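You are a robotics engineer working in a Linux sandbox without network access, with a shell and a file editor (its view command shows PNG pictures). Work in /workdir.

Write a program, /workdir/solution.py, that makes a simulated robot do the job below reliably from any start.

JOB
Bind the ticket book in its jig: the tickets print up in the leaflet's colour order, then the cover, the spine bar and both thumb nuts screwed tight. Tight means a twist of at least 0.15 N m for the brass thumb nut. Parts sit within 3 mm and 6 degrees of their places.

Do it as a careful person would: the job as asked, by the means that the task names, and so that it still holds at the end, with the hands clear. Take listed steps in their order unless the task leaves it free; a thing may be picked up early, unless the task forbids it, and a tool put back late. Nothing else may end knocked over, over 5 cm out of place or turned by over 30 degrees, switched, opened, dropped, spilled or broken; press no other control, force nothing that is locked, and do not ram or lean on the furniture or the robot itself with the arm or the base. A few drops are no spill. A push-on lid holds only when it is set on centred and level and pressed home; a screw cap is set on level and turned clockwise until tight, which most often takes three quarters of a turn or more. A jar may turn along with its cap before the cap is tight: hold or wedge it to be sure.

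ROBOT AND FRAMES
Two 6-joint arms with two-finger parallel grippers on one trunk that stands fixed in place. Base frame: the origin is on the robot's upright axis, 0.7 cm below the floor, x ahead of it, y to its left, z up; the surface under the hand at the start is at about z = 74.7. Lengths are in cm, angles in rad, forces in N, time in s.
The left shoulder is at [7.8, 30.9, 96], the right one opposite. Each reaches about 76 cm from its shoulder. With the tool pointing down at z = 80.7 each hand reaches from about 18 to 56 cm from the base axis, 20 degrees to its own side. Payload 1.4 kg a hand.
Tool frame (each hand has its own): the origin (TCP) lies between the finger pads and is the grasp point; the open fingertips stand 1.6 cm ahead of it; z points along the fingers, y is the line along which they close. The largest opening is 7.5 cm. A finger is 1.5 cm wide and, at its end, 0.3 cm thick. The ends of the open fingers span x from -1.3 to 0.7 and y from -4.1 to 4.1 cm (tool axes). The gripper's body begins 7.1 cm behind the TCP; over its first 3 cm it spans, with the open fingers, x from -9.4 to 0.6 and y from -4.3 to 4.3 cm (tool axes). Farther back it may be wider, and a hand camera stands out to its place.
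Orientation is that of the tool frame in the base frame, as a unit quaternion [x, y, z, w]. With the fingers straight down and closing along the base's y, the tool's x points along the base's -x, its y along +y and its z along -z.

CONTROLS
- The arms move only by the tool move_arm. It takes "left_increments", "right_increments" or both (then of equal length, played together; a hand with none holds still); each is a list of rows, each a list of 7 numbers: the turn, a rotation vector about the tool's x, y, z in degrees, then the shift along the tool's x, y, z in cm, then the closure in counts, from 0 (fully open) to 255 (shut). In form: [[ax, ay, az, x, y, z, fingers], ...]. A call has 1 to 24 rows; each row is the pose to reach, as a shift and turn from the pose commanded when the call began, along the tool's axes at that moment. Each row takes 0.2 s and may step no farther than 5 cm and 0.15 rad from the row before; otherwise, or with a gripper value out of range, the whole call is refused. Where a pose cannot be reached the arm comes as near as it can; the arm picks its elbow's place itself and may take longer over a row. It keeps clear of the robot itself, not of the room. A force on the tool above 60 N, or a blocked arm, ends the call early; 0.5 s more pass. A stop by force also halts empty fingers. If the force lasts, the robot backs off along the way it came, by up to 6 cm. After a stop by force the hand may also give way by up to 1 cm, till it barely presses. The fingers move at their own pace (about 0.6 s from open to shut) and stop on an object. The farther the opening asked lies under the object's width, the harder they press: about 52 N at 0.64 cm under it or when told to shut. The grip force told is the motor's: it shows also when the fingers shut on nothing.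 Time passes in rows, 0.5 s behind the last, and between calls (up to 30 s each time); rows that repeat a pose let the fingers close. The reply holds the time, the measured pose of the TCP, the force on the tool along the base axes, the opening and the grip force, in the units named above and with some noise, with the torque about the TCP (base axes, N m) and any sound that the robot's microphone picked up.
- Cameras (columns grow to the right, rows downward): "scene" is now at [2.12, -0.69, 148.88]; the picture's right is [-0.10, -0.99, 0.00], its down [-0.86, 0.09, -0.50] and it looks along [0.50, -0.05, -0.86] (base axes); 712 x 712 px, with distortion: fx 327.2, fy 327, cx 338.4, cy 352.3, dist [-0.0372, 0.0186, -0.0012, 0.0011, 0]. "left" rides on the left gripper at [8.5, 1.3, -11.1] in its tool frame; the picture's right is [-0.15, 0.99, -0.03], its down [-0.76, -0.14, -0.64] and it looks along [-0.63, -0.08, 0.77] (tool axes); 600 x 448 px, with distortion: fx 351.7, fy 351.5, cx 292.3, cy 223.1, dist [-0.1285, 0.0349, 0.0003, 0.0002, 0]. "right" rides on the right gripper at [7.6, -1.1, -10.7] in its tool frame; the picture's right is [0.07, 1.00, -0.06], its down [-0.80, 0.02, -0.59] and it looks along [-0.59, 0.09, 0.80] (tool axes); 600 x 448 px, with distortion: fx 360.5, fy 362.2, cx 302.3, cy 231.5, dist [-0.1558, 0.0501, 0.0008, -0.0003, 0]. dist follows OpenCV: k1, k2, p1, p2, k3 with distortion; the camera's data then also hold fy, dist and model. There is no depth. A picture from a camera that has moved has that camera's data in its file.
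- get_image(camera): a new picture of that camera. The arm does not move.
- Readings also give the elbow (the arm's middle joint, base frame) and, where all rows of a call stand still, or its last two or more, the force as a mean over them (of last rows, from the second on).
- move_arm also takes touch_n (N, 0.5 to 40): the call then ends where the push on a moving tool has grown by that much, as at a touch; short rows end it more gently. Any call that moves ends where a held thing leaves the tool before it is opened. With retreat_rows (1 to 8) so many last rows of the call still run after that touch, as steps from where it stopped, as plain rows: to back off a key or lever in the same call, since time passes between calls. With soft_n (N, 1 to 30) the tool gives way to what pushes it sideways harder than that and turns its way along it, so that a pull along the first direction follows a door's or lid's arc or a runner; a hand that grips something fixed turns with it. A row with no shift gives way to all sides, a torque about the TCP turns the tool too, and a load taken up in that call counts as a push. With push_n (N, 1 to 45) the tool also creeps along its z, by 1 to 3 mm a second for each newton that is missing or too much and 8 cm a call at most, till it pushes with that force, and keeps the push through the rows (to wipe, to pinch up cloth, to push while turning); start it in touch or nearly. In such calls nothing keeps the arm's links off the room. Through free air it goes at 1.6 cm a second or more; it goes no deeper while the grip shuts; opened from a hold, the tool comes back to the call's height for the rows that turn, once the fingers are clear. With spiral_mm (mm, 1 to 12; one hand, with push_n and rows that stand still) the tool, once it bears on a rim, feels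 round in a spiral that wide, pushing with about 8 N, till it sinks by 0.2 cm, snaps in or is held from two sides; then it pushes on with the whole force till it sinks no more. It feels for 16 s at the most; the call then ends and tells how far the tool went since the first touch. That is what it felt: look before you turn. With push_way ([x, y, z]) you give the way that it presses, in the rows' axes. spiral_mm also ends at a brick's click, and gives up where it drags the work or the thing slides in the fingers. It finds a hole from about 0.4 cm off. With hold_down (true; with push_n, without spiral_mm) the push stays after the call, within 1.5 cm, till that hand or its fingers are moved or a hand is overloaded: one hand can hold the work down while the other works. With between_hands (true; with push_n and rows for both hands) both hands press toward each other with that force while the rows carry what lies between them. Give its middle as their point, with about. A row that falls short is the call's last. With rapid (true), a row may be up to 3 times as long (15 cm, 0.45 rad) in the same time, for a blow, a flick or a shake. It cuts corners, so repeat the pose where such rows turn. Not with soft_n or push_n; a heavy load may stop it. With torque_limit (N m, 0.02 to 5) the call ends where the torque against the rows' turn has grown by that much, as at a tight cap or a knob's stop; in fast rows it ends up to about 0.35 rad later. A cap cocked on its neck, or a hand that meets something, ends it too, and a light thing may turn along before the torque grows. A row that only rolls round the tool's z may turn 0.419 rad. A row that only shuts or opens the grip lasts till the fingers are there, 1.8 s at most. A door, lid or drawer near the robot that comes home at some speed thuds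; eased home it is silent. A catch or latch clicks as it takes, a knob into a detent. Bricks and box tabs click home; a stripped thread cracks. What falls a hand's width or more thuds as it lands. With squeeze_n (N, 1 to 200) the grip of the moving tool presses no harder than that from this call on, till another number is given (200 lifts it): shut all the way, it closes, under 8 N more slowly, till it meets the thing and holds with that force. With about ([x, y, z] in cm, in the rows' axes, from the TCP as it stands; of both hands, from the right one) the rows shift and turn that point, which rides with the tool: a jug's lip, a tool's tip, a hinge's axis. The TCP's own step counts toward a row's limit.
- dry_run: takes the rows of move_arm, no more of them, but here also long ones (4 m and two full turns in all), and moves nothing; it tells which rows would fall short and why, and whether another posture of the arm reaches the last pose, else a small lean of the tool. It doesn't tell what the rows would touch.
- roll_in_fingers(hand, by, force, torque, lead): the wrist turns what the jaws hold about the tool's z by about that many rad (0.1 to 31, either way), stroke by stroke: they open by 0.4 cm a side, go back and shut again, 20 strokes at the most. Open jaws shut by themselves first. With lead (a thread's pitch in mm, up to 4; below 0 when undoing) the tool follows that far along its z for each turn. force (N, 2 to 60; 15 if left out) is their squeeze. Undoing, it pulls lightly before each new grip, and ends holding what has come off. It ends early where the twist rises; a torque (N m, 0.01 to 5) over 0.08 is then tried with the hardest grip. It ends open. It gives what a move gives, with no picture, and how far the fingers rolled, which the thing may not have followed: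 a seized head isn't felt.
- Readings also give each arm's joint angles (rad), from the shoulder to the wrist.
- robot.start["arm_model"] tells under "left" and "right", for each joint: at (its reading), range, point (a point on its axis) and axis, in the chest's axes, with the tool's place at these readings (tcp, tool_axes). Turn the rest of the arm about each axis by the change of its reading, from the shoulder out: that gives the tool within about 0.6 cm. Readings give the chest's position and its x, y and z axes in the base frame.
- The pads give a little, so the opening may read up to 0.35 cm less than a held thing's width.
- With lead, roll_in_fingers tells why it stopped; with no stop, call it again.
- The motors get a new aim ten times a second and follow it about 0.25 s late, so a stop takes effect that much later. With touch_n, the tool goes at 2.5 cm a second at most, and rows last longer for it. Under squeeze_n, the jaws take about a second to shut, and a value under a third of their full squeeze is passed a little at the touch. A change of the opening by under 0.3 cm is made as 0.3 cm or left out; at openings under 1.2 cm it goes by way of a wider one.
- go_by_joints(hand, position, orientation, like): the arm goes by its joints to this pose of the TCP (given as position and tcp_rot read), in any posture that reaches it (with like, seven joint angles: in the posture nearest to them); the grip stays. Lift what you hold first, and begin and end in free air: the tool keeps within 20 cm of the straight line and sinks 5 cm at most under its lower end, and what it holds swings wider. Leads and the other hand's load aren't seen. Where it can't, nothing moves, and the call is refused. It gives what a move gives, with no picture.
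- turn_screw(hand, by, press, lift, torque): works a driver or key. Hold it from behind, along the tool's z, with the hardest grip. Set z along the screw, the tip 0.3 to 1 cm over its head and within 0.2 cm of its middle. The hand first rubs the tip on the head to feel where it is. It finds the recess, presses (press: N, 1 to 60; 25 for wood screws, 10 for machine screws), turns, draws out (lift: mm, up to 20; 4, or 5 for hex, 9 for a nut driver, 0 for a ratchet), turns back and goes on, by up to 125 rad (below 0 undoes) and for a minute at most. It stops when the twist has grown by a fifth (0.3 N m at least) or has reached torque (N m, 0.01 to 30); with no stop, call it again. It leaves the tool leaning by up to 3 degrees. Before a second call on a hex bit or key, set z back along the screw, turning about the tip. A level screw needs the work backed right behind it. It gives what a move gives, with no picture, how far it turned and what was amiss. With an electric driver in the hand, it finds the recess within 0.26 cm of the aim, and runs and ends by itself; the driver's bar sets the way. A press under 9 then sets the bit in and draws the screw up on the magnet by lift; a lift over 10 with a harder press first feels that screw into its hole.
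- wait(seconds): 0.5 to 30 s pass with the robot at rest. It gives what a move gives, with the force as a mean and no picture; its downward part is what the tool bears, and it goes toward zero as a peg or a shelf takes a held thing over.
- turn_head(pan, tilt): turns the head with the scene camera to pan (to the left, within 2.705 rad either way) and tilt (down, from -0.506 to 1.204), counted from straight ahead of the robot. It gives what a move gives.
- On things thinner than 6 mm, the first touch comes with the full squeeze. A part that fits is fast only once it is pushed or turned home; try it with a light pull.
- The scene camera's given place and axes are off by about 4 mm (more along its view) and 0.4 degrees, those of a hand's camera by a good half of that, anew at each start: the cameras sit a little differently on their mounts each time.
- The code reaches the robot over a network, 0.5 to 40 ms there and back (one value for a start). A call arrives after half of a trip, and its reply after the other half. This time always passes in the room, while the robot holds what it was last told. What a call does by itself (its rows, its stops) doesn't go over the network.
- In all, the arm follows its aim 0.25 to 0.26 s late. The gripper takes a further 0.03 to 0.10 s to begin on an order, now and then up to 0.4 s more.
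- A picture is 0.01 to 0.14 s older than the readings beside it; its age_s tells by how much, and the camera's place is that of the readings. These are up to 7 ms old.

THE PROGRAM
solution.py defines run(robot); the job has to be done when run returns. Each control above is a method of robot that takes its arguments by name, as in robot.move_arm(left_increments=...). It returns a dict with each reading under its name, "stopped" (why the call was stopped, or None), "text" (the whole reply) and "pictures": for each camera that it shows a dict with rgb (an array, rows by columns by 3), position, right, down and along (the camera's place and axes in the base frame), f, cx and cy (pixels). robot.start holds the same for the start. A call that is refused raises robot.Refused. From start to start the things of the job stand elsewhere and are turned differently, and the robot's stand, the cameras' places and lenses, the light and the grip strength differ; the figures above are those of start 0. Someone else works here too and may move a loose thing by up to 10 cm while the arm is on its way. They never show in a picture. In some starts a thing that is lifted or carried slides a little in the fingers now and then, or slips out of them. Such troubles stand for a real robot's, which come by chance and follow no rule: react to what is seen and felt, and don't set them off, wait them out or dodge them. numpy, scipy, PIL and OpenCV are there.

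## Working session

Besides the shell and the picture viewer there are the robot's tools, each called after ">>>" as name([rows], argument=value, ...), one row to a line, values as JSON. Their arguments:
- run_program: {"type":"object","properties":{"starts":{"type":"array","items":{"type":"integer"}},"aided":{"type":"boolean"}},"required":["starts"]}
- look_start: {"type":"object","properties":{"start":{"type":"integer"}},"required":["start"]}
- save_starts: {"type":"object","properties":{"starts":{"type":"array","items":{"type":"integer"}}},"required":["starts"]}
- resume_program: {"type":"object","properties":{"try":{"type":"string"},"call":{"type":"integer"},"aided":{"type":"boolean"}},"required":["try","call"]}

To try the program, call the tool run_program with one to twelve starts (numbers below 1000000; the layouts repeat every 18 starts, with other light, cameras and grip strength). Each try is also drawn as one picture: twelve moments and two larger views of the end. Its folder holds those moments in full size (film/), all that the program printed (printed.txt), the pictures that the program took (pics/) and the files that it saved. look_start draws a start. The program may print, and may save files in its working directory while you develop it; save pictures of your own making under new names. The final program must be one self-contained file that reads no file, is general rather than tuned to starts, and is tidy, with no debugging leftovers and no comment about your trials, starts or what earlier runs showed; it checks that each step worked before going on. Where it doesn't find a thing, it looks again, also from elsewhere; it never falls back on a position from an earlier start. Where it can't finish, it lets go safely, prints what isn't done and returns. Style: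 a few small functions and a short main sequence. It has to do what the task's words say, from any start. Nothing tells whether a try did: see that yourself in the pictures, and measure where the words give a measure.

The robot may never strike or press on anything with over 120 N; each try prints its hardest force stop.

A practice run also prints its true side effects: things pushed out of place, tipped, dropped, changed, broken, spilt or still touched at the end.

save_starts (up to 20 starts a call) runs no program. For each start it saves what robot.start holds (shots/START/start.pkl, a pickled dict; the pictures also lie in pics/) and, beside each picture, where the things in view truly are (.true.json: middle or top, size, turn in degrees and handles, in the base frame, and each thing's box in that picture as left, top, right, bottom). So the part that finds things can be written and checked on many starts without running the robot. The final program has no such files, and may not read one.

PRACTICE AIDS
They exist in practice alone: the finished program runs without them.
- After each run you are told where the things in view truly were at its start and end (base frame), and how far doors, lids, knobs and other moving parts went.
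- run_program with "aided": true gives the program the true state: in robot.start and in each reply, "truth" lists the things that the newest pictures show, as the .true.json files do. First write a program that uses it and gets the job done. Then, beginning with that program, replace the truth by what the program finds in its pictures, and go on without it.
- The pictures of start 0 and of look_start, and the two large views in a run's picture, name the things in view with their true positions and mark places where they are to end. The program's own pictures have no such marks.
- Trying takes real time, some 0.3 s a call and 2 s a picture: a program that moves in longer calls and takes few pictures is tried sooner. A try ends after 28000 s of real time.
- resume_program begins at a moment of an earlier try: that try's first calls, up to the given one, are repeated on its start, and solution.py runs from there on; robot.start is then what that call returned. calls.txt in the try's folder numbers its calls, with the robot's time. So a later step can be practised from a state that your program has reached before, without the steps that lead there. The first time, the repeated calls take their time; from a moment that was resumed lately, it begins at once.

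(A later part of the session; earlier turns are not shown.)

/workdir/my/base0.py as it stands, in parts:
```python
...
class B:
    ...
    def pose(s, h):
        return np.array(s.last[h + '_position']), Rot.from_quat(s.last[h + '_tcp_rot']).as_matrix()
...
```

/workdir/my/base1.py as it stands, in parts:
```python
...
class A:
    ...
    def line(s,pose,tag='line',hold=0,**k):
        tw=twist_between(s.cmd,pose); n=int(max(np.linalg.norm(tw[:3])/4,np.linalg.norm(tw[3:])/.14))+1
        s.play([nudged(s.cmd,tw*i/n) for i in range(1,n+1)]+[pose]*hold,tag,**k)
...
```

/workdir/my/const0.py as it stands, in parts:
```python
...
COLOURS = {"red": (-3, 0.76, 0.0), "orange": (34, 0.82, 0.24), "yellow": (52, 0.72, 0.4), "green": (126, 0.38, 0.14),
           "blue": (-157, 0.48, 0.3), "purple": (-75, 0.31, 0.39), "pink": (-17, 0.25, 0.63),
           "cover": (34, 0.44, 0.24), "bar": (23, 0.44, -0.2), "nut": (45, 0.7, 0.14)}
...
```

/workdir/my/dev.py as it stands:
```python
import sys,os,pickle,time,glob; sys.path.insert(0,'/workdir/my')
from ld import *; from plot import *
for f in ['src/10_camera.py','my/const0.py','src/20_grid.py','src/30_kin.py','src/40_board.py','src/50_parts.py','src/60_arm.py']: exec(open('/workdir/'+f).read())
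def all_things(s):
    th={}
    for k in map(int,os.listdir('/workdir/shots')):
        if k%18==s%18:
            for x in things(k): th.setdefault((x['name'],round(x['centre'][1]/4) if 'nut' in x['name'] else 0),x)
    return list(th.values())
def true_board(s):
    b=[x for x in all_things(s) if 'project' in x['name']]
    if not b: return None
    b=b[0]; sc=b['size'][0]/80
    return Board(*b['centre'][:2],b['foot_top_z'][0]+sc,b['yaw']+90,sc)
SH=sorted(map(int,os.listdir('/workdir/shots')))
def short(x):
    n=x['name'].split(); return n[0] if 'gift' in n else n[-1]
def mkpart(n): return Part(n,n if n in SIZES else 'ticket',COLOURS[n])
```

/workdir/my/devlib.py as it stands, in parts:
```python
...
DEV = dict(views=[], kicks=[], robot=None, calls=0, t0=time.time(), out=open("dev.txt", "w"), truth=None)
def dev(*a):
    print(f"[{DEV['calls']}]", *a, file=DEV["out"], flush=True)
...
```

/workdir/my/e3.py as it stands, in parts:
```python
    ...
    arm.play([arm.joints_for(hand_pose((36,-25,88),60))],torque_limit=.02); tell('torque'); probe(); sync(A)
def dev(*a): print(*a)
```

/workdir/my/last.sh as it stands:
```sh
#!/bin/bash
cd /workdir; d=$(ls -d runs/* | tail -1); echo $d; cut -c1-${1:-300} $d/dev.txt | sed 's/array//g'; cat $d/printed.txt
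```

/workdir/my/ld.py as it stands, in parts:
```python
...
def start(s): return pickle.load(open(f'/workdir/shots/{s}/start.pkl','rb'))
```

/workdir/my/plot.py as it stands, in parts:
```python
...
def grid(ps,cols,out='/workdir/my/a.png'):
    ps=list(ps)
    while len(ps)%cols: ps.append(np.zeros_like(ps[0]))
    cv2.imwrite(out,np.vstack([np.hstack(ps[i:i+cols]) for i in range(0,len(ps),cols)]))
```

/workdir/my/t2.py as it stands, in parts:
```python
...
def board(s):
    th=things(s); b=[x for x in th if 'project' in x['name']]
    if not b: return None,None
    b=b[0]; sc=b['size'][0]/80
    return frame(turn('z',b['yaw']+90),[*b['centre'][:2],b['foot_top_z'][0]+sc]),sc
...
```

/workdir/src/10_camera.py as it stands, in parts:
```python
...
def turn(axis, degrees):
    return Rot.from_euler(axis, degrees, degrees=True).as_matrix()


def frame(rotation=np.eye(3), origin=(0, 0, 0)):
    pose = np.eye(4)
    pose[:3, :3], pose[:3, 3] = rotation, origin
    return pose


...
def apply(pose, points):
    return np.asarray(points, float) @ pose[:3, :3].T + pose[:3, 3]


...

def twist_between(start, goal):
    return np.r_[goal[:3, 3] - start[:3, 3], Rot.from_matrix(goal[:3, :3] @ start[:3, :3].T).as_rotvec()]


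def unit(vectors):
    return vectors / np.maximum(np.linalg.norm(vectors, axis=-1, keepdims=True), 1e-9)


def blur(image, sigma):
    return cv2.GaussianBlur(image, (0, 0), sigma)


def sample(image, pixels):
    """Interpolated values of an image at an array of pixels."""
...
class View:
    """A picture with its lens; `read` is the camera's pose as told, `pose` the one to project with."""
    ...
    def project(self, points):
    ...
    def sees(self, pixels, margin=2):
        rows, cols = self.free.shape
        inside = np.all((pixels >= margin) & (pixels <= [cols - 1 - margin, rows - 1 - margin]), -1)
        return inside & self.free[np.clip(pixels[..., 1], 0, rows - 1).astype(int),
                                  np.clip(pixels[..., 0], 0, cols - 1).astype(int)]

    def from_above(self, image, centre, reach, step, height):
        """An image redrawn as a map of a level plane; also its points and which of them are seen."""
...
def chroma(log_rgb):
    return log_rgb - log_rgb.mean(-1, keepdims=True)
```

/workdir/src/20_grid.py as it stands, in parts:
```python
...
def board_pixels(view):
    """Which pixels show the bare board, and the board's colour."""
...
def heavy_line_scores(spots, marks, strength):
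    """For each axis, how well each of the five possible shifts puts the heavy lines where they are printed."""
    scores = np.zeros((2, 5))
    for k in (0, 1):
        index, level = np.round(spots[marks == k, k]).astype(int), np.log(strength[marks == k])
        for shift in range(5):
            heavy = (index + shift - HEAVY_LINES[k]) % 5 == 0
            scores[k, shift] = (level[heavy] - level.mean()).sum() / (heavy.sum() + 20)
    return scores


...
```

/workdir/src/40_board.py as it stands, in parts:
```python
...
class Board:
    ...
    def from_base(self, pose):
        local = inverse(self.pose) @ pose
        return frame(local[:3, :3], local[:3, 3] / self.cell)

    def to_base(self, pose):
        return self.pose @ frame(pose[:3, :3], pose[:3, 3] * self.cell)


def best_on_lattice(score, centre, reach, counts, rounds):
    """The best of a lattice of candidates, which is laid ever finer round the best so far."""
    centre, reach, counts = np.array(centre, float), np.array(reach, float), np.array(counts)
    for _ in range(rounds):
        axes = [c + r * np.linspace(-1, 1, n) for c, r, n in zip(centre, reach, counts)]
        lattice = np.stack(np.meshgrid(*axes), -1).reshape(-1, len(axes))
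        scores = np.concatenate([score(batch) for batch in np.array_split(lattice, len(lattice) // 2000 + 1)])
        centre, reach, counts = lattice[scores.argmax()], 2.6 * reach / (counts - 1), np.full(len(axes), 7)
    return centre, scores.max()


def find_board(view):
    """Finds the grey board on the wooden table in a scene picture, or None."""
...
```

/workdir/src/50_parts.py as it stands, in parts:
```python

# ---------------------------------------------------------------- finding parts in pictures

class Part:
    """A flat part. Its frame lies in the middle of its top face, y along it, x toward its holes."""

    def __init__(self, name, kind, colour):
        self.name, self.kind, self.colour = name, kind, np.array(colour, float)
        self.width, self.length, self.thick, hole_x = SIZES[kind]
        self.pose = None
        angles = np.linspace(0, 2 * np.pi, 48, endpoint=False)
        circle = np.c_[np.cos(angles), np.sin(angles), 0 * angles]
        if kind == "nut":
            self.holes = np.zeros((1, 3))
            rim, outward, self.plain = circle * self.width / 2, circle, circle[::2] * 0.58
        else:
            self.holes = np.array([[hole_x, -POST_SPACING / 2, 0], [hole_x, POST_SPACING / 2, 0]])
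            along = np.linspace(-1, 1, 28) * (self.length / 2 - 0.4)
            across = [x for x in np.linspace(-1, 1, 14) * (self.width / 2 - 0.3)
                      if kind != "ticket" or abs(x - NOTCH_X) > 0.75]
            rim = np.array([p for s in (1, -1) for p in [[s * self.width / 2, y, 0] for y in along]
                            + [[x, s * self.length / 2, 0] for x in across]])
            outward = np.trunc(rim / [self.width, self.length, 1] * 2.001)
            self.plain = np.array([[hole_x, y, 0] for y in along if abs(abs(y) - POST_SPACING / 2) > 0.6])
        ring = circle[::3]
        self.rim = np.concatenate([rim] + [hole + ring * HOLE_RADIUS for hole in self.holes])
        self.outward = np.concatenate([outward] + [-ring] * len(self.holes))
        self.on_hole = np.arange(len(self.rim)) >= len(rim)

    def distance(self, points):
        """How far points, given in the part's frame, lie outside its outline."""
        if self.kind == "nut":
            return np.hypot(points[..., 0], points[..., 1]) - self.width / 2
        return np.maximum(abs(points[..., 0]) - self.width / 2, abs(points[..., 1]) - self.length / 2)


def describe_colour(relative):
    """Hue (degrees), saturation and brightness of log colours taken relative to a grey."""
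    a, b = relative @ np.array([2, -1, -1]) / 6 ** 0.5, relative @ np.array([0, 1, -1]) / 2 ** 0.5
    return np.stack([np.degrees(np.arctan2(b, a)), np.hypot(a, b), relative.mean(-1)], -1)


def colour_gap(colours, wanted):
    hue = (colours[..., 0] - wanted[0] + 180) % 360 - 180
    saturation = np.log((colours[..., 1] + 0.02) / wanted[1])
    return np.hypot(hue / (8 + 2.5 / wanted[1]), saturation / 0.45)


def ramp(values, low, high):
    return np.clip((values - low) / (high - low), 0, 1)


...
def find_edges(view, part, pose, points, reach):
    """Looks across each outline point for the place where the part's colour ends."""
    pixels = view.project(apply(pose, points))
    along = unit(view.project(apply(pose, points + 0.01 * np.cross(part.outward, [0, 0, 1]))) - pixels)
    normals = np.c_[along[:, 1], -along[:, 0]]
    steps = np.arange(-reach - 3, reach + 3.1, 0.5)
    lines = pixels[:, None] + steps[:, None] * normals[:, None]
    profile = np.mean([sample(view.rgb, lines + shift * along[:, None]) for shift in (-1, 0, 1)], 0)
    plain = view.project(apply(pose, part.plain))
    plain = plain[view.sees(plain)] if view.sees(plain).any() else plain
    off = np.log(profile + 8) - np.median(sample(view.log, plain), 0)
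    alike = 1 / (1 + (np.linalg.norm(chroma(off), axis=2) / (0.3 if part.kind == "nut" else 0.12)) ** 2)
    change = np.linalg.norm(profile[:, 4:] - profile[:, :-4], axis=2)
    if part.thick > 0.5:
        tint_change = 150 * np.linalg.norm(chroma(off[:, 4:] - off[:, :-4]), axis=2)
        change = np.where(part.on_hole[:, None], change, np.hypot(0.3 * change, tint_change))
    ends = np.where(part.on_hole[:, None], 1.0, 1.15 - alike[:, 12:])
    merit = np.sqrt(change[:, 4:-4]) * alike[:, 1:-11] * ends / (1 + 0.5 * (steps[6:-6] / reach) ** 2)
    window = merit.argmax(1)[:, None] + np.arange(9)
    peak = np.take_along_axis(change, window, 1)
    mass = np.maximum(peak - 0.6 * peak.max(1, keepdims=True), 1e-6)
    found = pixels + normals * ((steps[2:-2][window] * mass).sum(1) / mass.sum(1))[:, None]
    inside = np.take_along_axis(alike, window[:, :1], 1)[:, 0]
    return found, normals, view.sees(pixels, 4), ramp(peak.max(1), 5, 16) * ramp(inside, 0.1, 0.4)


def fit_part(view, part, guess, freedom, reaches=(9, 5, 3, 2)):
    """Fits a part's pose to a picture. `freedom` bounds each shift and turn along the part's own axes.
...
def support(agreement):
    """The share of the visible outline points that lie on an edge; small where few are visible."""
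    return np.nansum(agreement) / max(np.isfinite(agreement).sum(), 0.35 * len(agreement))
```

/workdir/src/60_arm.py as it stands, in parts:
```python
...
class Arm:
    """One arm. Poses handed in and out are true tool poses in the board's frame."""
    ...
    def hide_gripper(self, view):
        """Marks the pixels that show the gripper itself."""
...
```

```bash
/workdir/my/last.sh 500
```

```text
runs/017_start0
[4] [ 0.12 -0.06  0.84]
[6] back0 [-0.3  -0.05 -0.56]
[11] yaw -79.4 [ 6.81 -3.43  4.59] 1.48 [6.3, 2.6, 1.2] [-0.12, 0.08, 0.05] None [(([ 6.86, -3.58,  4.69]), 0, 167.0)] [(([4.97, 0.02, 2.46]), 0)]
[13] back0 [-0.2  -0.01 -0.52]
[21] yaw -79.1 [ 6.85 -3.53  4.61] 1.59 [4.7, 2.3, 0.8] [-0.06, 0.0, 0.08] None [(([ 6.86, -3.58,  4.59]), 0, 7.0)] [(([4.97, 0.02, 2.46]), 0)]
[23] back0 [-0.17 -0.02 -0.49]
[27] yaw -79.1 [ 6.88 -3.56  4.53] 1.51 [5.2, 2.0, 1.9] [-0.07, -0.05, 0.1] None [(([ 6.86, -3.58,  4.59]), 0, -148.0)] [(([4.97, 0.02, 2.46]), 0)]
[29] back0 [-0.26 -0.09 -0.48]
[33] yaw -79.0 [ 6.85 -3.49  4.46] 1.59 [5.4, 2.0, 0.0] [-0.05, 0.0, 0.08] None [(([ 6.86, -3.58,  4.59]), 0, 53.0)] [(([4.97, 0.02, 2.46]), 0)]
[35] back0 [-0.25 -0.02 -0.53]
[39] yaw -79.1 [ 6.86 -3.52  4.58] 1.48 [4.8, 1.7, 1.4] [-0.11, -0.04, 0.08] None [(([ 6.86, -3.58,  4.59]), 0, -103.0)] [(([4.97, 0.02, 2.46]), 0)]
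[41] back0 [-0.21 -0.07 -0.48]
[52] yaw -79.1 [ 6.85 -3.47  4.46] 1.59 [4.8, 2.7, 0.4] [-0.07, -0.01, 0.1] None [(([ 6.86, -3.58,  4.48]), 0, 97.0)] [(([4.97, 0.02, 2.46]), 0)]
[54] back0 [-0.21 -0.1  -0.62]
[60] yaw -79.2 [ 6.86 -3.6   4.46] 1.51 [5.9, 2.1, 2.0] [-0.12, 0.04, 0.08] None [(([ 6.86, -3.58,  4.48]), 0, -58.0)] [(([4.97, 0.02, 2.46]), 0)]
[62] back0 [-0.14 -0.11 -0.52]
[67] yaw -78.9 [ 6.86 -3.55  4.33] 1.59 [5.2, 2.3, 0.0] [-0.05, -0.02, 0.12] None [(([ 6.86, -3.58,  4.48]), 0, 144.0)] [(([4.97, 0.02, 2.46]), 0)]
[67] real time 345 cpu 2
```

```bash
cd /workdir
cd my; cat > t16.py <<'E'
from dev import *
def load(run):
    L=pickle.load(open(f'/workdir/runs/{run}/log.pkl','rb'))['views']; out=[]
    pics={}
    for f in glob.glob(f'/workdir/runs/{run}/pics/*[0-9]_[lr]*t.json'):
        pics[tuple(np.round(json.load(open(f))['position'],2))]=f[:-4]+'png'
    for r in L:
        f=pics.get(tuple(np.round(r['pic']['position'],2)))
        if f is None: continue
        v=View(dict(r['pic'],rgb=cv2.imread(f)[...,::-1])); a=Arm.__new__(Arm); a.mount=r['mount']; a.opening=r['opening']; a.hide_gripper(v); v.pose=r['pose']; v.board_colour=r['colour']; v.r=r; v.file=f; out.append(v)
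    return out
if __name__=='__main__':
    B=true_board(0); tiles=[]
    for run in ('010_start0','012_start0','013_start0'):
        for v in load(run):
            for x in v.r['truth']:
                if 'nut' in x['name']:
                    c=B.from_base(frame(origin=x['centre']))[:3,3]; px=v.project(c); d=np.linalg.norm(c-v.pose[:3,3])
                    if d<22 and v.sees(px,20): tiles.append(cv2.resize(cv2.getRectSubPix(v.rgb,(64,64),tuple(px))[...,::-1],None,fx=3,fy=3,interpolation=cv2.INTER_CUBIC))
    print(len(tiles)); grid(tiles[::2][:24],8)
E
python3 t16.py
```

```text
54
```

View /workdir/my/a.png

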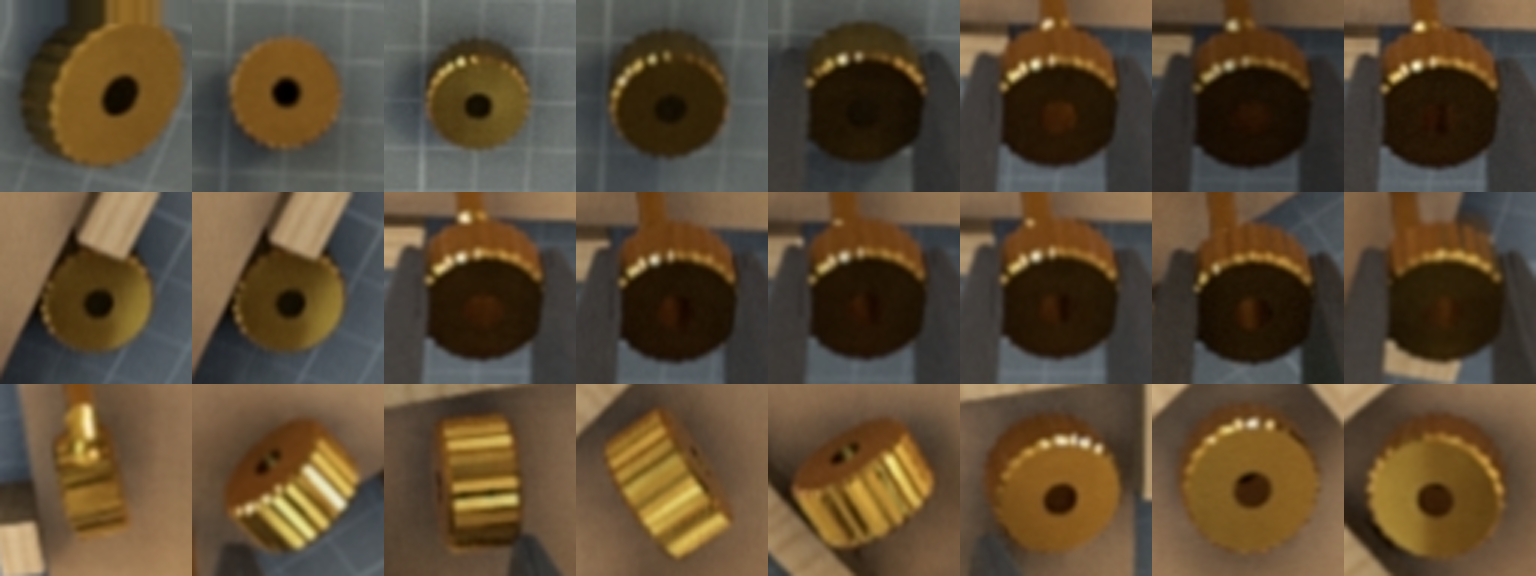

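```bash
cd /workdir/my; cat > t17.py <<'E'
from dev import *
import collections
C=collections.defaultdict(list); tiles=[]
for s in SH:
    v=View(start(s)['pictures']['scene']); B=find_board(v); T=true_board(s) or B
    v.pose=T.from_base(v.read); v.board_colour=board_pixels(v)[1]
    for x in all_things(s):
        n=short(x)
        if n in COLOURS and n!='nut':
            P=T.from_base(frame(turn('z',x['yaw']+90),x['centre'])); p=mkpart(n)
            c=sample(v.log,v.project(apply(P,p.plain*[.85,.9,1])))-v.board_colour; m=np.median(c,0)
            d=describe_colour(m)
            if np.linalg.norm(chroma(c-m),axis=1).mean()<.07 and d[1]>.15: C[n].append(d)
    if s<18:
        px=v.project(np.array([32,0,12.])); tiles.append(cv2.resize(cv2.getRectSubPix(v.rgb,(280,170),tuple(px))[...,::-1],None,fx=1.3,fy=1.3,interpolation=cv2.INTER_CUBIC))
for n in C: a=np.array(C[n]); print(n,len(a),'min',a.min(0),'med',np.median(a,0),'max',a.max(0))
grid(tiles[:16],4)
E
python3 t17.py
```

```text
red 25 min [-10.13   0.15  -0.67] med [-2.57  0.76  0.01] max [18.92  0.95  0.26]
orange 27 min [29.4   0.57 -0.04] med [33.79  0.79  0.26] max [40.33  1.06  0.54]
yellow 27 min [48.92  0.52  0.16] med [51.84  0.74  0.42] max [53.86  0.95  0.7 ]
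blue 30 min [-161.67    0.39   -0.09] med [-157.68    0.47    0.3 ] max [-149.83    0.61    0.54]
purple 33 min [-85.04   0.21  -0.22] med [-74.93   0.32   0.38] max [-66.43   0.37   0.63]
pink 32 min [-26.13   0.17  -0.66] med [-17.21   0.26   0.63] max [26.86  0.33  0.96]
bar 32 min [ 9.08  0.15 -0.97] med [22.5   0.39 -0.24] max [27.51  0.64 -0.01]
green 28 min [118.66   0.29  -0.2 ] med [126.18   0.37   0.13] max [138.19   0.46   0.38]
cover 25 min [29.26  0.26 -0.23] med [33.28  0.43  0.24] max [37.47  0.52  0.52]
```

View /workdir/my/a.png

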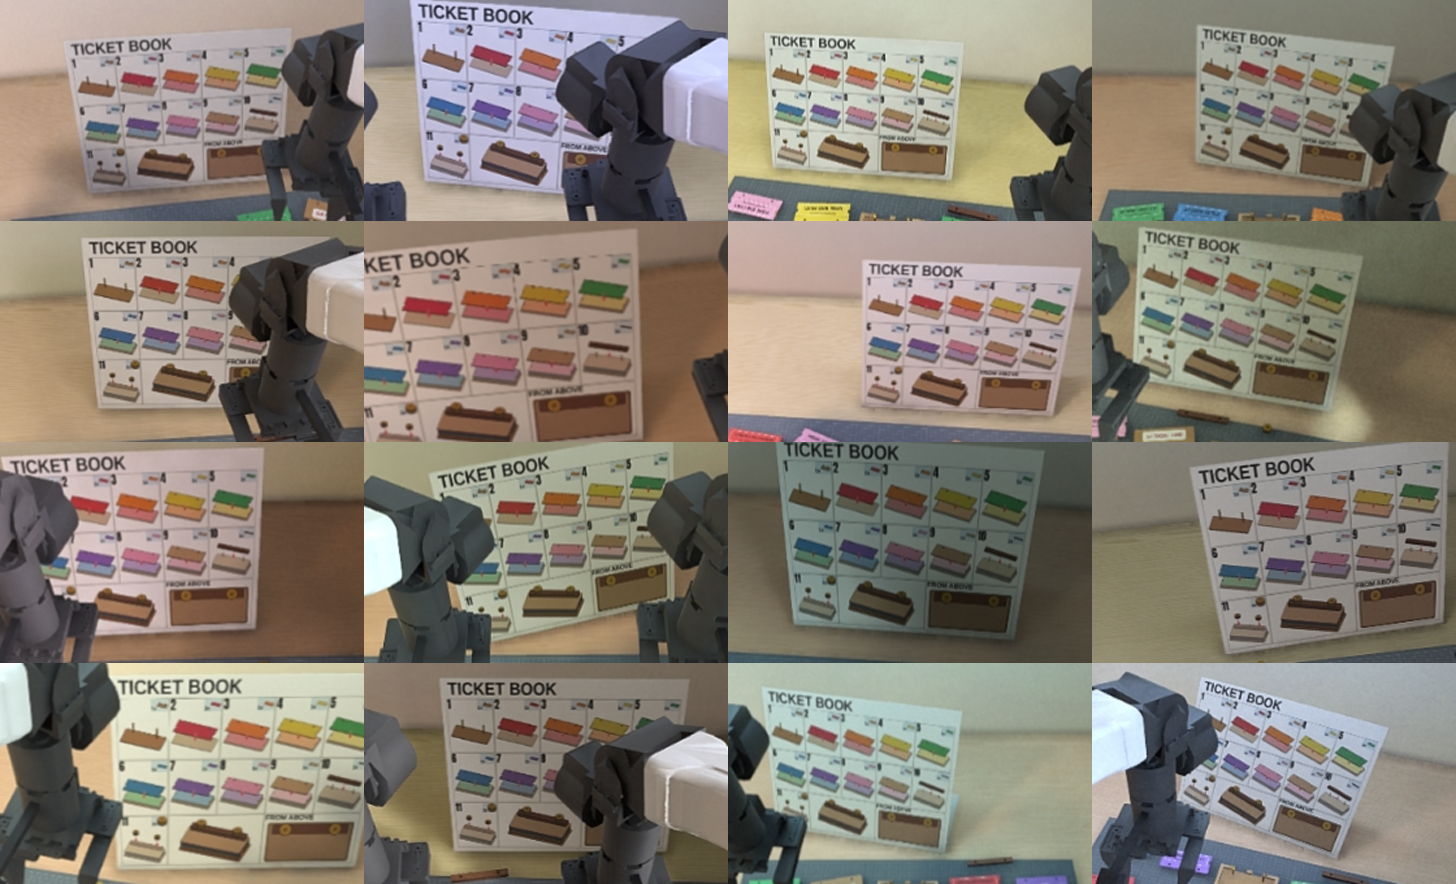

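```bash
cd /workdir/my; cat > t18.py <<'E'
from dev import *
out=[]
for s,o,cs in ((2,(728,0),[(765,33),(963,43),(954,180),(771,168)]),(6,(728,221),[(863,260),(1080,268),(1055,414),(862,407)])):
    v=View(start(s)['pictures']['scene']); T=true_board(s) or find_board(v); v.pose=T.from_base(v.read); px=v.project(np.array([32,0,12.]))
    c=(np.array(cs)-o+.5)/1.3-.5+px-[139.5,84.5]; v.pose=v.read
    def pts(p,uv): return apply(frame(turn('z',p[3])@turn('y',p[4]),p[:3]),np.stack([0*uv[...,0],-uv[...,0],uv[...,1]],-1))
    f=least_squares(lambda p:(v.project(pts(p,np.array([[-21,p[5]],[21,p[5]],[21,0],[-21,0]])))-c).ravel(),[70,0,75,0,25,29]); print(f.x,f.fun,T.values,T.from_base(frame(origin=f.x[:3]))[:3,3])
    uv=np.stack(np.meshgrid(np.arange(-22,22,1/16),np.arange(29,-1,-1/16)),-1)
    im=cv2.remap(v.rgb,v.project(pts(f.x,uv)).astype(np.float32),None,cv2.INTER_CUBIC)[...,::-1].copy()
    for u in range(-20,21,2):
        for w in range(0,29,2): cv2.circle(im,((u+22)*16,(29-w)*16),2 if u%10==0 and w%10==0 else 1,(255,0,0),-1)
    out.append(im)
grid(out,2)
E
python3 t18.py
```

```text
[65.64 13.78 76.54 -2.72 33.62 29.53] [ 0.07  0.59  0.74 -0.52 -0.78 -0.06 -0.1   0.  ] [45.2   6.2  75.66 -6.    0.96] [20.4  10.1   0.92]
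[68.14 -7.08 76.01  3.42 33.11 29.52] [ 0.11  0.48  0.05 -0.47 -0.05  0.3  -0.13 -0.31] [48.08  3.92 75.    1.82  1.  ] [ 19.8  -11.68   1.01]
```

View /workdir/my/a.png

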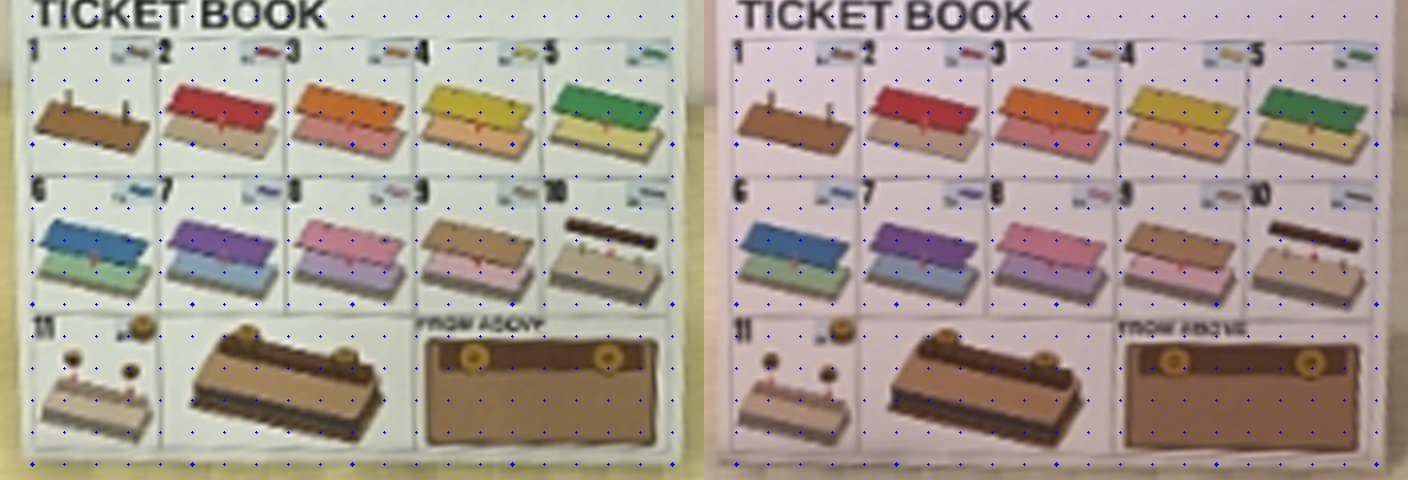

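```bash
cd /workdir; python3 - <<'E'
s=open('src/10_camera.py').read()
a=s.index('\n\n# ------')
open('src/10_camera.py','w').write(s[a:].replace('\n\n\n# ---','\n\n# ---',1))
E
head -5 src/10_camera.py
cat > src/00_const.py <<'E'
"""Binds the ticket book: the tickets in the leaflet's order, the cover, the spine bar and two thumb nuts.

The arms are soft and their readings are off, so each hand finds its true pose from the grid that is printed
on the board. Lengths are in cells of that grid (about a centimetre), unless they are marked as cm.
"""
from collections import namedtuple
from itertools import product

import cv2
import numpy as np
from scipy.optimize import least_squares, linear_sum_assignment
from scipy.spatial.transform import Rotation as Rot

# The kit. Sizes: width, length, thickness, and how far the holes lie from the middle line.
BOARD = np.array([32.0, 80.0])
BOARD_HEIGHT = 75.0  # cm; a first guess, which the calibration replaces
POSTS = np.array([[6.9, -3.6, 4.17], [6.9, 3.6, 4.17]])
JIG_WALL, BACK_TOP, RAIL_TOP, TABLE_TOP = 1.5, 1.1, 0.8, -1.0
SIZES = {"ticket": (5.2, 11.8, 0.2, 1.9), "cover": (5.4, 12.0, 0.25, 1.9),
         "bar": (1.4, 11.0, 0.8, 0.0), "nut": (1.8, 1.8, 1.0, 0.0)}
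HOLE_RADIUS, NOTCH_X = 0.27, -0.65

# Hue (degrees) and saturation, taken against the grey of the board.
TICKETS = {"blue": (-157, 0.48), "green": (126, 0.38), "orange": (34, 0.8), "pink": (-17, 0.26),
           "purple": (-75, 0.32), "red": (-3, 0.76), "yellow": (52, 0.73)}
COLOURS = {**TICKETS, "cover": (34, 0.43), "bar": (22, 0.42), "nut": (45, 0.8)}

# The robot, in cm and rad. Joints: swing, shoulder, elbow, wrist pitch, wrist yaw, roll.
DOWN = np.diag([-1.0, 1.0, -1.0])
ARM_BASE = np.array([6.0, 30.0, 96.0])
ARM_LINKS = np.array([[2, 0, 0], [0, 0, 26.4], [24.5, 0, 6], [0, 0, -7.4], [0, 0, 0], [-4.4, 0, -16.63]])
JOINT_RANGE = np.array([[-1.5, -1.4, -1.15, -3.0, -1.4, -2.03], [1.5, 2.0, 1.4, -0.06, 1.4, 2.03]])
SAG = np.array([0, 0, 0, 0.0008, 0, 0])
FRICTION = np.array([0.006, 0.018, 0.015, 0.011, 0.012, 0.01])
KICKS = np.array([[0.013, 0.04, 0.031, 0.016, 0.021, 0.021], [0.014, 0.033, 0.021, 0.014, 0.02, 0.021]])
KICK_GAIN = np.array([1.8, 1.5, 1.3, 2.0, 2.1, 2.0])
FINGER = np.array([[-5.6, 0, -6.0], [-4.06, 0, -3.5], [-1.86, 0, 0], [-0.53, 0, 1.5], [0.54, 0, 1.5],
                   [0.54, 0.31, 1.5], [0.6, 0.47, 0], [0.6, 1.02, -2], [0.6, 2.3, -5], [0.6, 2.7, -7.2]])
HAND = np.array([[x, side * y, z] for side in (1, -1)
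                 for x, y, z in ((-9.4, 4.3, -7.1), (0.6, 6, -7.1), (6.5, 3.5, -8.5), (10.8, 3.5, -11))])

# Working figures. A slack bounds the three shifts and the three turns of a pose.
TRAVEL_HEIGHT = 8.5
SURVEY = [(-10, 28, 14, -50, 0), (5, 26, 9, 10, -10), (-9, 8, 11, 20, 5), (4, 1, 12, 45, 0), (5, -1, 8.5, 90, -10)]
SURPRISE = np.repeat([1.6, 0.07], 3)
ROUGH = np.array([0.3, 0.3, 0.3, 0.03, 0.03, 0.04])
CLOSE = np.array([0.14, 0.14, 0.11, 0.014, 0.014, 0.02])
LEANS = (5, -5, 15, -12, 25, -19, -25, -31)
SQUEEZE = 15  # N
E
python3 - <<'E'
import re
p='/workdir/src/20_grid.py'; s=open(p).read()
s=s.replace("(index + shift - HEAVY_LINES[k]) % 5","(index + shift) % 5"); open(p,'w').write(s)

p='/workdir/src/10_camera.py'; s=open(p).read()
s=s.replace('''    return Rot.from_euler(axis, degrees, degrees=True).as_matrix()''','''    return cv2.Rodrigues(np.eye(3)["xyz".index(axis)] * np.radians(degrees))[0]''')
s=s.replace('''def twist_between''','''def shifted(pose, x=0.0, y=0.0, z=0.0):
    return frame(pose[:3, :3], pose[:3, 3] + [x, y, z])


def yaw_of(pose):
    return np.degrees(np.arctan2(-pose[0, 1], pose[1, 1]))


def tilt_of(pose):
    return np.degrees(np.arccos(min(abs(pose[2, 2]), 1)))


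def twist_between''')
open(p,'w').write(s)

p='/workdir/src/50_parts.py'; s=open(p).read()
a=s.index('class Part'); b=s.index('def describe_colour')
s=s[:a]+'''class Part:
    """A part of the book. Its frame lies in the middle of its top face, y along it, x toward its holes."""

    def __init__(self, name, posts, level):
        self.name, self.kind, self.posts, self.level = name, name if name in SIZES else "ticket", posts, level
        self.width, self.length, self.thick, hole_x = SIZES[self.kind]
        self.is_card = self.kind in ("ticket", "cover")
        self.holes = posts - posts.mean(0) + [hole_x, 0, 0]
        self.home = frame(origin=[*(posts[0] - self.holes[0])[:2], level + self.thick])
        self.pose = None
        along = np.linspace(-1, 1, 28) * (self.length / 2 - 0.4)
        across = [x for x in np.linspace(-1, 1, 14) * (self.width / 2 - 0.3)
                  if self.kind != "ticket" or abs(x - NOTCH_X) > 0.75]
        rim = np.array([p for s in (1, -1) for p in [[s * self.width / 2, y, 0] for y in along]
                        + [[x, s * self.length / 2, 0] for x in across]])
        outward = np.trunc(rim / [self.width, self.length, 1] * 2.001)
        self.rim = np.concatenate([rim] + [hole + circle(16) * HOLE_RADIUS for hole in self.holes])
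        self.outward = np.concatenate([outward] + [-circle(16)] * len(self.holes))
        self.on_hole = np.arange(len(self.rim)) >= len(rim)
        self.plain = np.array([[hole_x, y, 0] for y in along if abs(abs(y) - POSTS[1, 1]) > 0.6])

    def distance(self, points):
        """How far points, given in the part's frame, lie outside its outline."""
        if self.kind == "nut":
            return np.hypot(points[..., 0], points[..., 1]) - self.width / 2
        return np.maximum(abs(points[..., 0]) - self.width / 2, abs(points[..., 1]) - self.length / 2)

    def twins(self, pose):
        """The poses that come to the same for this part."""
        step = 360 if self.is_card else 20 if self.kind == "nut" and tilt_of(pose) < 1 else 180
        return [pose @ frame(turn("z", angle)) for angle in range(0, 360, step)]


def circle(count):
    angles = np.linspace(0, 2 * np.pi, count, endpoint=False)
    return np.c_[np.cos(angles), np.sin(angles), 0 * angles]


'''+s[b:]
s=s.replace('''(0.3 if part.kind == "nut" else 0.12)''','0.12')
open(p,'w').write(s)
E
cat > src/55_find.py <<'E'


def brassiness(view):
    relative = blur(view.log, 0.7) - view.board_colour
    return (relative @ np.float32([0.55, 0.2, -0.75])).astype(np.float32)


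def likeness(view, part):
    """How like the part each pixel is in colour."""
    if part.kind == "nut":
        return np.clip(brassiness(view), 0, 1.2)
    colours = describe_colour(blur(view.log, 0.8) - view.board_colour)
    dark = ramp(-colours[..., 2], -0.45, -0.1) if part.kind == "bar" else 1
    return (dark * ramp(-colour_gap(colours, COLOURS[part.name]), -1.9, -0.6)).astype(np.float32)


def sightings(view, part, heights=(0.7,), count=3, step=0.25):
    """The likeliest poses of a part in a picture, by its colour and outline, each with a score."""
    like, found = likeness(view, part), []
    span = np.arange(-round((part.length / 2 + 1.5) / step), round((part.length / 2 + 1.5) / step) + 1) * step
    patch = np.stack(np.meshgrid(span, span, [0], indexing="ij"), -1)[:, :, 0]
    for height in heights:
        values, points, seen = view.from_above(like, (0, 0), BOARD / 2 + 9, step, height)
        layers = np.dstack([values * seen, seen]).astype(np.float32)
        for yaw in range(0, 1 if part.kind == "nut" else 180, 10):
            local = patch @ turn("z", yaw)
            outside = part.distance(local)
            label = (part.kind == "cover") & np.all(abs(local) < [0.7, 3.8, 1], -1)
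            inner, outer = (cv2.filter2D(layers, -1, zone / zone.sum(), borderType=cv2.BORDER_CONSTANT)
                            for zone in ((outside < -0.1) & ~label, (abs(outside - 0.7) < 0.35) | label))
            score = inner[..., 0] / np.maximum(inner[..., 1], 0.6) - outer[..., 0] / np.maximum(outer[..., 1], 0.1)
            for _ in range(count + 3):
                best = np.unravel_index(score.argmax(), score.shape)
                found.append((score[best], frame(turn("z", yaw), points[best])))
                cv2.circle(score, (int(best[1]), int(best[0])), int(2.5 / step), -1, -1)
    kept = []
    for score, pose in sorted(found, key=lambda item: -item[0]):
        apart = all(np.linalg.norm(pose[:2, 3] - other[:2, 3]) > 0.3 * part.length + 1 for _, other in kept)
        if score > 0.12 and apart and not (part.kind == "nut" and near_a_post(view, pose[:3, 3])):
            kept.append((score, pose))
    return kept[:count]


def near_a_post(view, point):
    """Whether the line of sight to a point passes the top of a post, where brass is no loose nut."""
    eye = view.pose[:3, 3]
    return np.linalg.norm(np.cross(POSTS - eye, unit(point - eye)), axis=1).min() < 1.0


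def looks_right(view, part, pose):
    """Whether the thing at a pose has this part's colour and, if it is the cover, its pale label."""
    middle = np.array([[x, y, 0] for x in (-1.6, -0.8, 0.1) for y in np.linspace(-3.8, 3.8, 20)])
    colours = []
    for points in (part.plain, middle):
        pixels = view.project(apply(pose, points))
        if view.sees(pixels).sum() < 4:
            return False
        colours.append(describe_colour(np.median(sample(view.log, pixels[view.sees(pixels)]), 0) - view.board_colour))
    gaps = {name: colour_gap(colours[0], COLOURS[name]) for name in (TICKETS if part.kind == "ticket" else [part.name])}
    labelled = colours[1][1] < 0.6 * colours[0][1] and colours[1][2] > colours[0][2] + 0.1
    view.colours = colours  # DEV
    return min(gaps, key=gaps.get) == part.name and gaps[part.name] < 2.5 and (
        not part.is_card or labelled == (part.kind == "cover"))


def recognise(view, part, guess):
    """The pose of a card or the bar near a rough guess, or None where it isn't there."""
    fits = []
    for angle in (0, 180) if part.is_card else (0,):
        start = guess @ frame(turn("z", angle))
        pose, _ = fit_part(view, part, start, [1, 1, 0.3, 0.01, 0.01, 0.2], (16, 10))
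        pose, agreement = fit_part(view, part, pose, [1, 1, 1, 0.2, 0.2 if part.is_card else 0.003, 0.2], (12, 7, 4, 2))
        fits.append((support(agreement) + 0.5 * support(agreement[part.on_hole]), support(agreement), pose))
    _, share, pose = max(fits, key=lambda fit: fit[0])
    view.fits = [(round(f[0], 2), round(f[1], 2)) for f in fits], pose  # DEV
    return pose if share > 0.55 and looks_right(view, part, pose) else None


def nut_outline(view, centres, axes):
    """For nuts with these middles and axes: pixels round each outline, and the way out there."""
    sight = unit(centres[0] - view.pose[:3, 3])
    across = unit(np.cross(sight, view.pose[:3, 1]))
    outward = circle(24) @ [across, np.cross(sight, across), sight]
    along = (axes @ outward.T)[..., None]
    points = (centres[:, None] + 0.77 * unit(outward - along * axes[:, None])
              + 0.4 * np.tanh(12 * along) * axes[:, None] + 0.1 * outward)
    return view.project(points), view.project(centres[0] + outward) - view.project(centres[0])


def fit_nut(views, guess, reach, counts):
    """Fits a nut's middle, tilt and way of tilt to its outline; gives its pose and how clear the outline is."""
    images = [brassiness(view) for view in views]

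    def clearness(candidates, gap):
        tilt, way = np.radians(candidates[:, 3:].T)
        axes, total = np.c_[np.sin(tilt) * np.sin(way), -np.sin(tilt) * np.cos(way), np.cos(tilt)], 0
        for view, image in zip(views, images):
            pixels, outward = nut_outline(view, candidates[:, :3], axes)
            fall = sample(image, pixels - gap * outward) - sample(image, pixels + gap * outward)
            total += np.tanh(fall / 0.35).mean(1) / len(views)
        return total

    tilt = np.degrees(np.arctan2(guess[2, 1], guess[2, 2]))
    values = np.r_[apply(guess, [0, 0, -0.5]), tilt, np.degrees(np.arctan2(guess[1, 0], guess[0, 0]))]
    values, _ = best_on_lattice(lambda c: clearness(c, 0.22), values, reach, counts, 2)
    values, score = best_on_lattice(lambda c: clearness(c, 0.09), values, np.minimum(reach, [0.15] * 3 + [12, 20]),
                                    np.minimum(counts, 5), 3)
    return frame(turn("z", values[4]) @ turn("x", values[3]), values[:3]) @ frame(origin=[0, 0, 0.5]), score


# ---------------------------------------------------------------- the leaflet

def leaflet_pixels(view, stances, spots):
    """Pixels of spots on the leaflet (cm to the right and up) for stances: its foot, yaw and lean."""
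    yaw, lean = np.radians(stances[:, 3:].T)
    right = np.c_[np.sin(yaw), -np.cos(yaw), 0 * yaw]
    up = np.c_[np.cos(yaw) * np.sin(lean), np.sin(yaw) * np.sin(lean), np.cos(lean)]
    return view.project(stances[:, None, :3] + spots[:, :1] * right[:, None] + spots[:, 1:] * up[:, None])


def read_leaflet(view, board):
    """The ticket colours in the order of the leaflet's panels, and its pose in the base frame; or None."""
    view.pose = view.read
    panels = np.array([[8.05 * (i % 5 - 2), 22.4 - 8.5 * (i // 5)] for i in range(1, 9)])
    steps = np.array([[-2, 0.4, -1, 2.3], [2, -0.4, 2, 1.6], [-2, -1.8, -2.5, -3.7], [2, -2.6, 4, -1],
                      [-2.3, 0.3, -4.1, 0.6], [2.2, -0.4, 3.9, 0.3]])
    drawings = np.array([[-8, 5, -11, 6], [0, 4, 3, 3], [-4, 4, -7, 1.5], [-4, 6, 0, 8.3], [6, 5, 3.3, 5],
                         [18, 3, 20.4, 3], [18, 7, 17, 8.7], [-16, 21, -16, 24.5], [16.3, 14.4, 16.3, 16]])
    pairs = np.concatenate([np.tile(panel, 2) + steps for panel in panels] + [drawings] * 3)
    paper = blur(view.log, 0.7).min(2)

    def contrast(stances):
        inked, blank = (sample(paper, leaflet_pixels(view, stances, spots)) for spots in (pairs[:, :2], pairs[:, 2:]))
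        return np.tanh((blank - inked) / 0.4).mean(1)

    start = [*board.to_base(frame(origin=(24, 0, 1)))[:3, 3], board.values[3], 33]
    stance, _ = best_on_lattice(contrast, start, (12, 26, 0, 24, 0), (21, 45, 1, 13, 1), 2)
    stance, score = best_on_lattice(contrast, stance, (1.5, 1, 2, 2, 6), (5,) * 5, 3)
    if score < 0.55:
        return None
    costs = []
    for panel in panels[:len(TICKETS)]:
        ticket, blank = (np.median(sample(view.log, leaflet_pixels(view, stance[None], panel + spots))[0], 0)
                         for spots in (np.linspace([-2, 0.5], [2, -0.3], 9), np.linspace([-2, 2.4], [2, 1.8], 9)))
        costs.append([colour_gap(describe_colour(ticket - blank + PAPER_TINT), colour) for colour in TICKETS.values()])
        DEV.setdefault("leaf", []).append(describe_colour(ticket - blank + PAPER_TINT))  # DEV
    dev("leaflet", stance, round(score, 2), np.min(costs, 1))  # DEV
    order = [list(TICKETS)[i] for i in linear_sum_assignment(np.square(costs))[1]]
    return order, frame(turn("z", stance[3]) @ turn("y", stance[4]), stance[:3])
E
python3 - <<'E'
p='/workdir/src/40_board.py'; s=open(p).read()
s=s.replace("""        centre, reach, counts = lattice[scores.argmax()], 2.6 * reach / (counts - 1), np.full(len(axes), 7)""",
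"""        centre, reach, counts = lattice[scores.argmax()], 2.6 * reach / np.maximum(counts - 1, 5), np.minimum(counts, 7)""")
open(p,'w').write(s)
p='/workdir/src/00_const.py'; s=open(p).read()
s=s.replace('''"nut": (45, 0.8)}\n''','''"nut": (45, 0.8)}\nPAPER_TINT = np.array([0.08, 0.0, -0.08])\n''')
open(p,'w').write(s)
p='/workdir/my/dev.py'; s=open(p).read()
import re
s=re.sub(r"for f in \['src.*","DEV={}\ndef dev(*a): print(*a)\nfor f in sorted(glob.glob('/workdir/src/*.py')): exec(open(f).read())\nnp.set_printoptions(precision=2,suppress=True,linewidth=200)",s)
s=s.replace("return Part(n,n if n in SIZES else 'ticket',COLOURS[n])","return Part(n,POSTS[:1] if n=='nut' else POSTS,1.1)")
t=open('/workdir/my/t16.py').read()
s+=t[t.index('def load'):t.index("if __name__")]
open(p,'w').write(s)
E
cd my; cat > t19.py <<'E'
from dev import *
import dev as D
D.dev=lambda *a: print(*a[1:],end=' ')
for s in SH:
    v=View(start(s)['pictures']['scene']); B=find_board(v); t=time.time(); print(s,end=' '); r=read_leaflet(v,B); print(r and ''.join(n[0] for n in r[0]),round(time.time()-t,1))
a=np.array(DEV['leaf']).reshape(-1,7,3); print(np.percentile(a,[15,50,85],axis=0)[...,:2].transpose(1,2,0).reshape(7,6))
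E
python3 t19.py
```

```text
# ---------------------------------------------------------------- poses and pictures

def turn(axis, degrees):
0 [56.91 -6.57 75.45  0.87 34.62] 0.88 [0.39 0.73 0.44 1.09 0.62 0.37 0.82] roygbpp 0.3
1 [ 57.51  -4.75  78.25 -16.6   30.93] 0.78 [1.29 0.92 3.05 2.36 0.67 0.43 0.84] rogybpp 0.3
2 [63.66 14.23 77.76 -3.11 41.37] 0.93 [0.54 0.52 0.62 0.45 0.05 0.55 1.05] roygbpp 0.3
3 [ 72.37   2.47  75.68 -11.6   40.62] 0.9 [0.29 0.6  0.43 1.2  0.42 0.35 0.87] roygbpp 0.4
4 [ 67.19 -15.82  74.19  -4.69  28.26] 0.71 [1.24 0.08 2.54 2.41 0.57 0.95 1.56] ryogbpp 0.3
5 [57.53  0.55 75.76 -4.59 36.81] 0.94 [0.58 0.74 0.65 1.05 0.37 0.3  0.95] roygbpp 0.4
6 [66.91 -6.37 76.51  3.04 29.88] 0.93 [0.52 0.4  0.48 0.73 0.38 0.68 1.02] roygbpp 0.3
7 [65.8  19.13 75.41  3.18 37.74] 0.92 [0.07 0.58 0.42 0.86 0.53 0.55 0.85] roygbpp 0.3
8 [64.9   8.17 74.16  3.11 37.38] 0.84 [0.5  0.56 0.73 0.56 3.41 0.85 1.03] roygpbp 0.3
9 [63.94 -5.49 75.16 16.64 31.5 ] 0.88 [0.78 0.47 0.44 0.31 0.94 0.57 1.11] roygbpp 0.3
10 [59.18 16.01 77.    6.06 36.12] 0.92 [0.19 0.44 0.46 0.49 0.19 0.17 0.85] roygbpp 0.3
11 [ 68.38 -21.11  75.98  -1.31  32.19] 0.93 [0.3  0.69 0.4  1.05 0.58 0.5  0.8 ] roygbpp 0.3
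12 [60.78  2.12 75.68 16.81 34.74] 0.93 [0.32 0.58 0.43 0.96 0.42 0.44 0.87] roygbpp 0.3
13 [ 67.71 -12.63  74.72  -0.38  23.88] 0.75 [0.53 0.24 1.12 5.52 0.82 0.78 4.01] roypbpg 0.3
14 [58.67 23.77 76.68 -7.2  42.18] 0.89 [0.07 0.73 0.38 1.16 0.72 0.69 0.67] roygbpp 0.3
15 [ 66.5    5.63  74.42 -13.79  33.63] 0.85 [0.61 0.2  0.18 0.78 2.9  0.83 0.93] roygpbp 0.4
16 [ 65.06  -0.37  76.15 -15.78  43.74] 0.77 [0.53 0.35 0.36 0.48 3.86 3.66 3.7 ] roygpbp 0.3
17 [62.34  6.81 75.21 -7.34 40.62] 0.92 [0.15 0.43 0.28 0.85 0.46 0.5  0.81] roygbpp 0.3
18 [59.13 -7.87 74.14  2.29 35.07] 0.74 [0.35 0.38 0.15 3.18 0.47 0.57 0.95] rogybpp 0.3
19 [60.62 -6.39 76.5  -8.26 25.44] 0.58 [1.02 2.51 2.67 3.13 0.71 1.03 3.48] ropybpg 0.3
20 [67.06 13.2  74.97  0.97 38.19] 0.57 [3.11 3.22 0.25 0.67 2.92 3.09 1.59] pgyborp 0.3
21 [72.24  2.43 75.67 -9.87 39.93] 0.91 [0.18 0.55 0.42 0.9  0.46 0.48 0.79] roygbpp 0.3
22 [ 63.2  -12.86  75.77 -14.97  33.69] 0.69 [0.44 0.4  2.84 3.55 0.68 0.36 0.93] roygbpp 0.3
23 [59.01  0.13 74.7  -4.62 33.81] 0.93 [0.71 0.42 0.47 0.71 0.7  0.96 1.09] roygbpp 0.3
24 [67.27 -5.4  77.01  2.61 28.62] 0.93 [0.26 0.4  0.36 0.84 0.53 0.61 0.97] roygbpp 0.3
25 [68.29 20.21 74.42  1.72 29.07] 0.89 [0.38 0.31 0.32 0.74 3.13 0.73 0.9 ] roygpbp 0.3
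26 [64.48  9.42 74.15  2.55 31.26] 0.87 [0.46 0.36 0.4  0.69 3.07 1.53 1.01] roygpbp 0.3
27 [62.38 -6.31 75.18 15.8  33.18] 0.93 [0.28 0.41 0.36 0.48 0.24 0.63 1.01] roygbpp 0.3
28 [61.67 16.85 75.14  4.31 29.07] 0.74 [0.55 0.23 0.18 1.38 1.81 1.02 3.15] roygbpp 0.3
29 [ 68.9  -20.26  74.73  -2.09  29.25] 0.93 [0.41 0.74 0.49 0.99 0.45 0.4  0.86] roygbpp 0.3
30 [60.41  2.03 76.46 16.3  36.18] 0.91 [0.41 0.55 0.66 0.9  0.47 0.74 0.96] roygbpp 0.3
31 [ 63.77 -11.27  77.51  -3.94  25.38] 0.76 [0.43 0.65 0.39 2.31 0.79 0.16 0.98] roygbpp 0.3
32 [64.03 23.6  73.63 -9.73 28.62] 0.84 [1.1  0.67 0.56 0.86 3.09 0.94 1.21] roygpbp 0.3
33 [ 64.52   7.    75.94 -13.71  38.25] 0.93 [0.09 0.56 0.34 0.87 0.46 0.42 0.81] roygbpp 0.3
34 [ 66.13   0.73  76.2  -15.02  37.62] 0.88 [0.43 0.38 0.43 0.79 0.49 1.19 1.15] roygbpp 0.3
35 [62.9   5.29 76.25 -3.49 39.06] 0.63 [0.2  0.8  1.32 4.75 0.59 0.29 2.35] rogpbpy 0.3
39 [ 72.24   2.17  76.73 -10.98  36.18] 0.93 [0.5  0.42 0.49 0.44 0.53 0.34 1.06] roygbpp 0.3
57 [ 73.98   1.35  75.68 -11.14  31.62] 0.93 [0.33 0.39 0.34 0.52 0.49 0.49 0.88] roygbpp 0.3
[[  -5.68    0.59    3.96    0.72    0.8     0.86]
 [  26.62   30.17   32.84    0.77    0.85    0.93]
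 [  46.43   49.35   50.68    0.59    0.8     0.88]
 [  36.52  113.59  119.45    0.23    0.37    0.41]
 [-161.16 -157.08   17.91    0.16    0.37    0.4 ]
 [ -69.61  -66.33  -60.28    0.26    0.29    0.31]
 [ -11.62   -7.16    1.42    0.27    0.35    0.37]]
```

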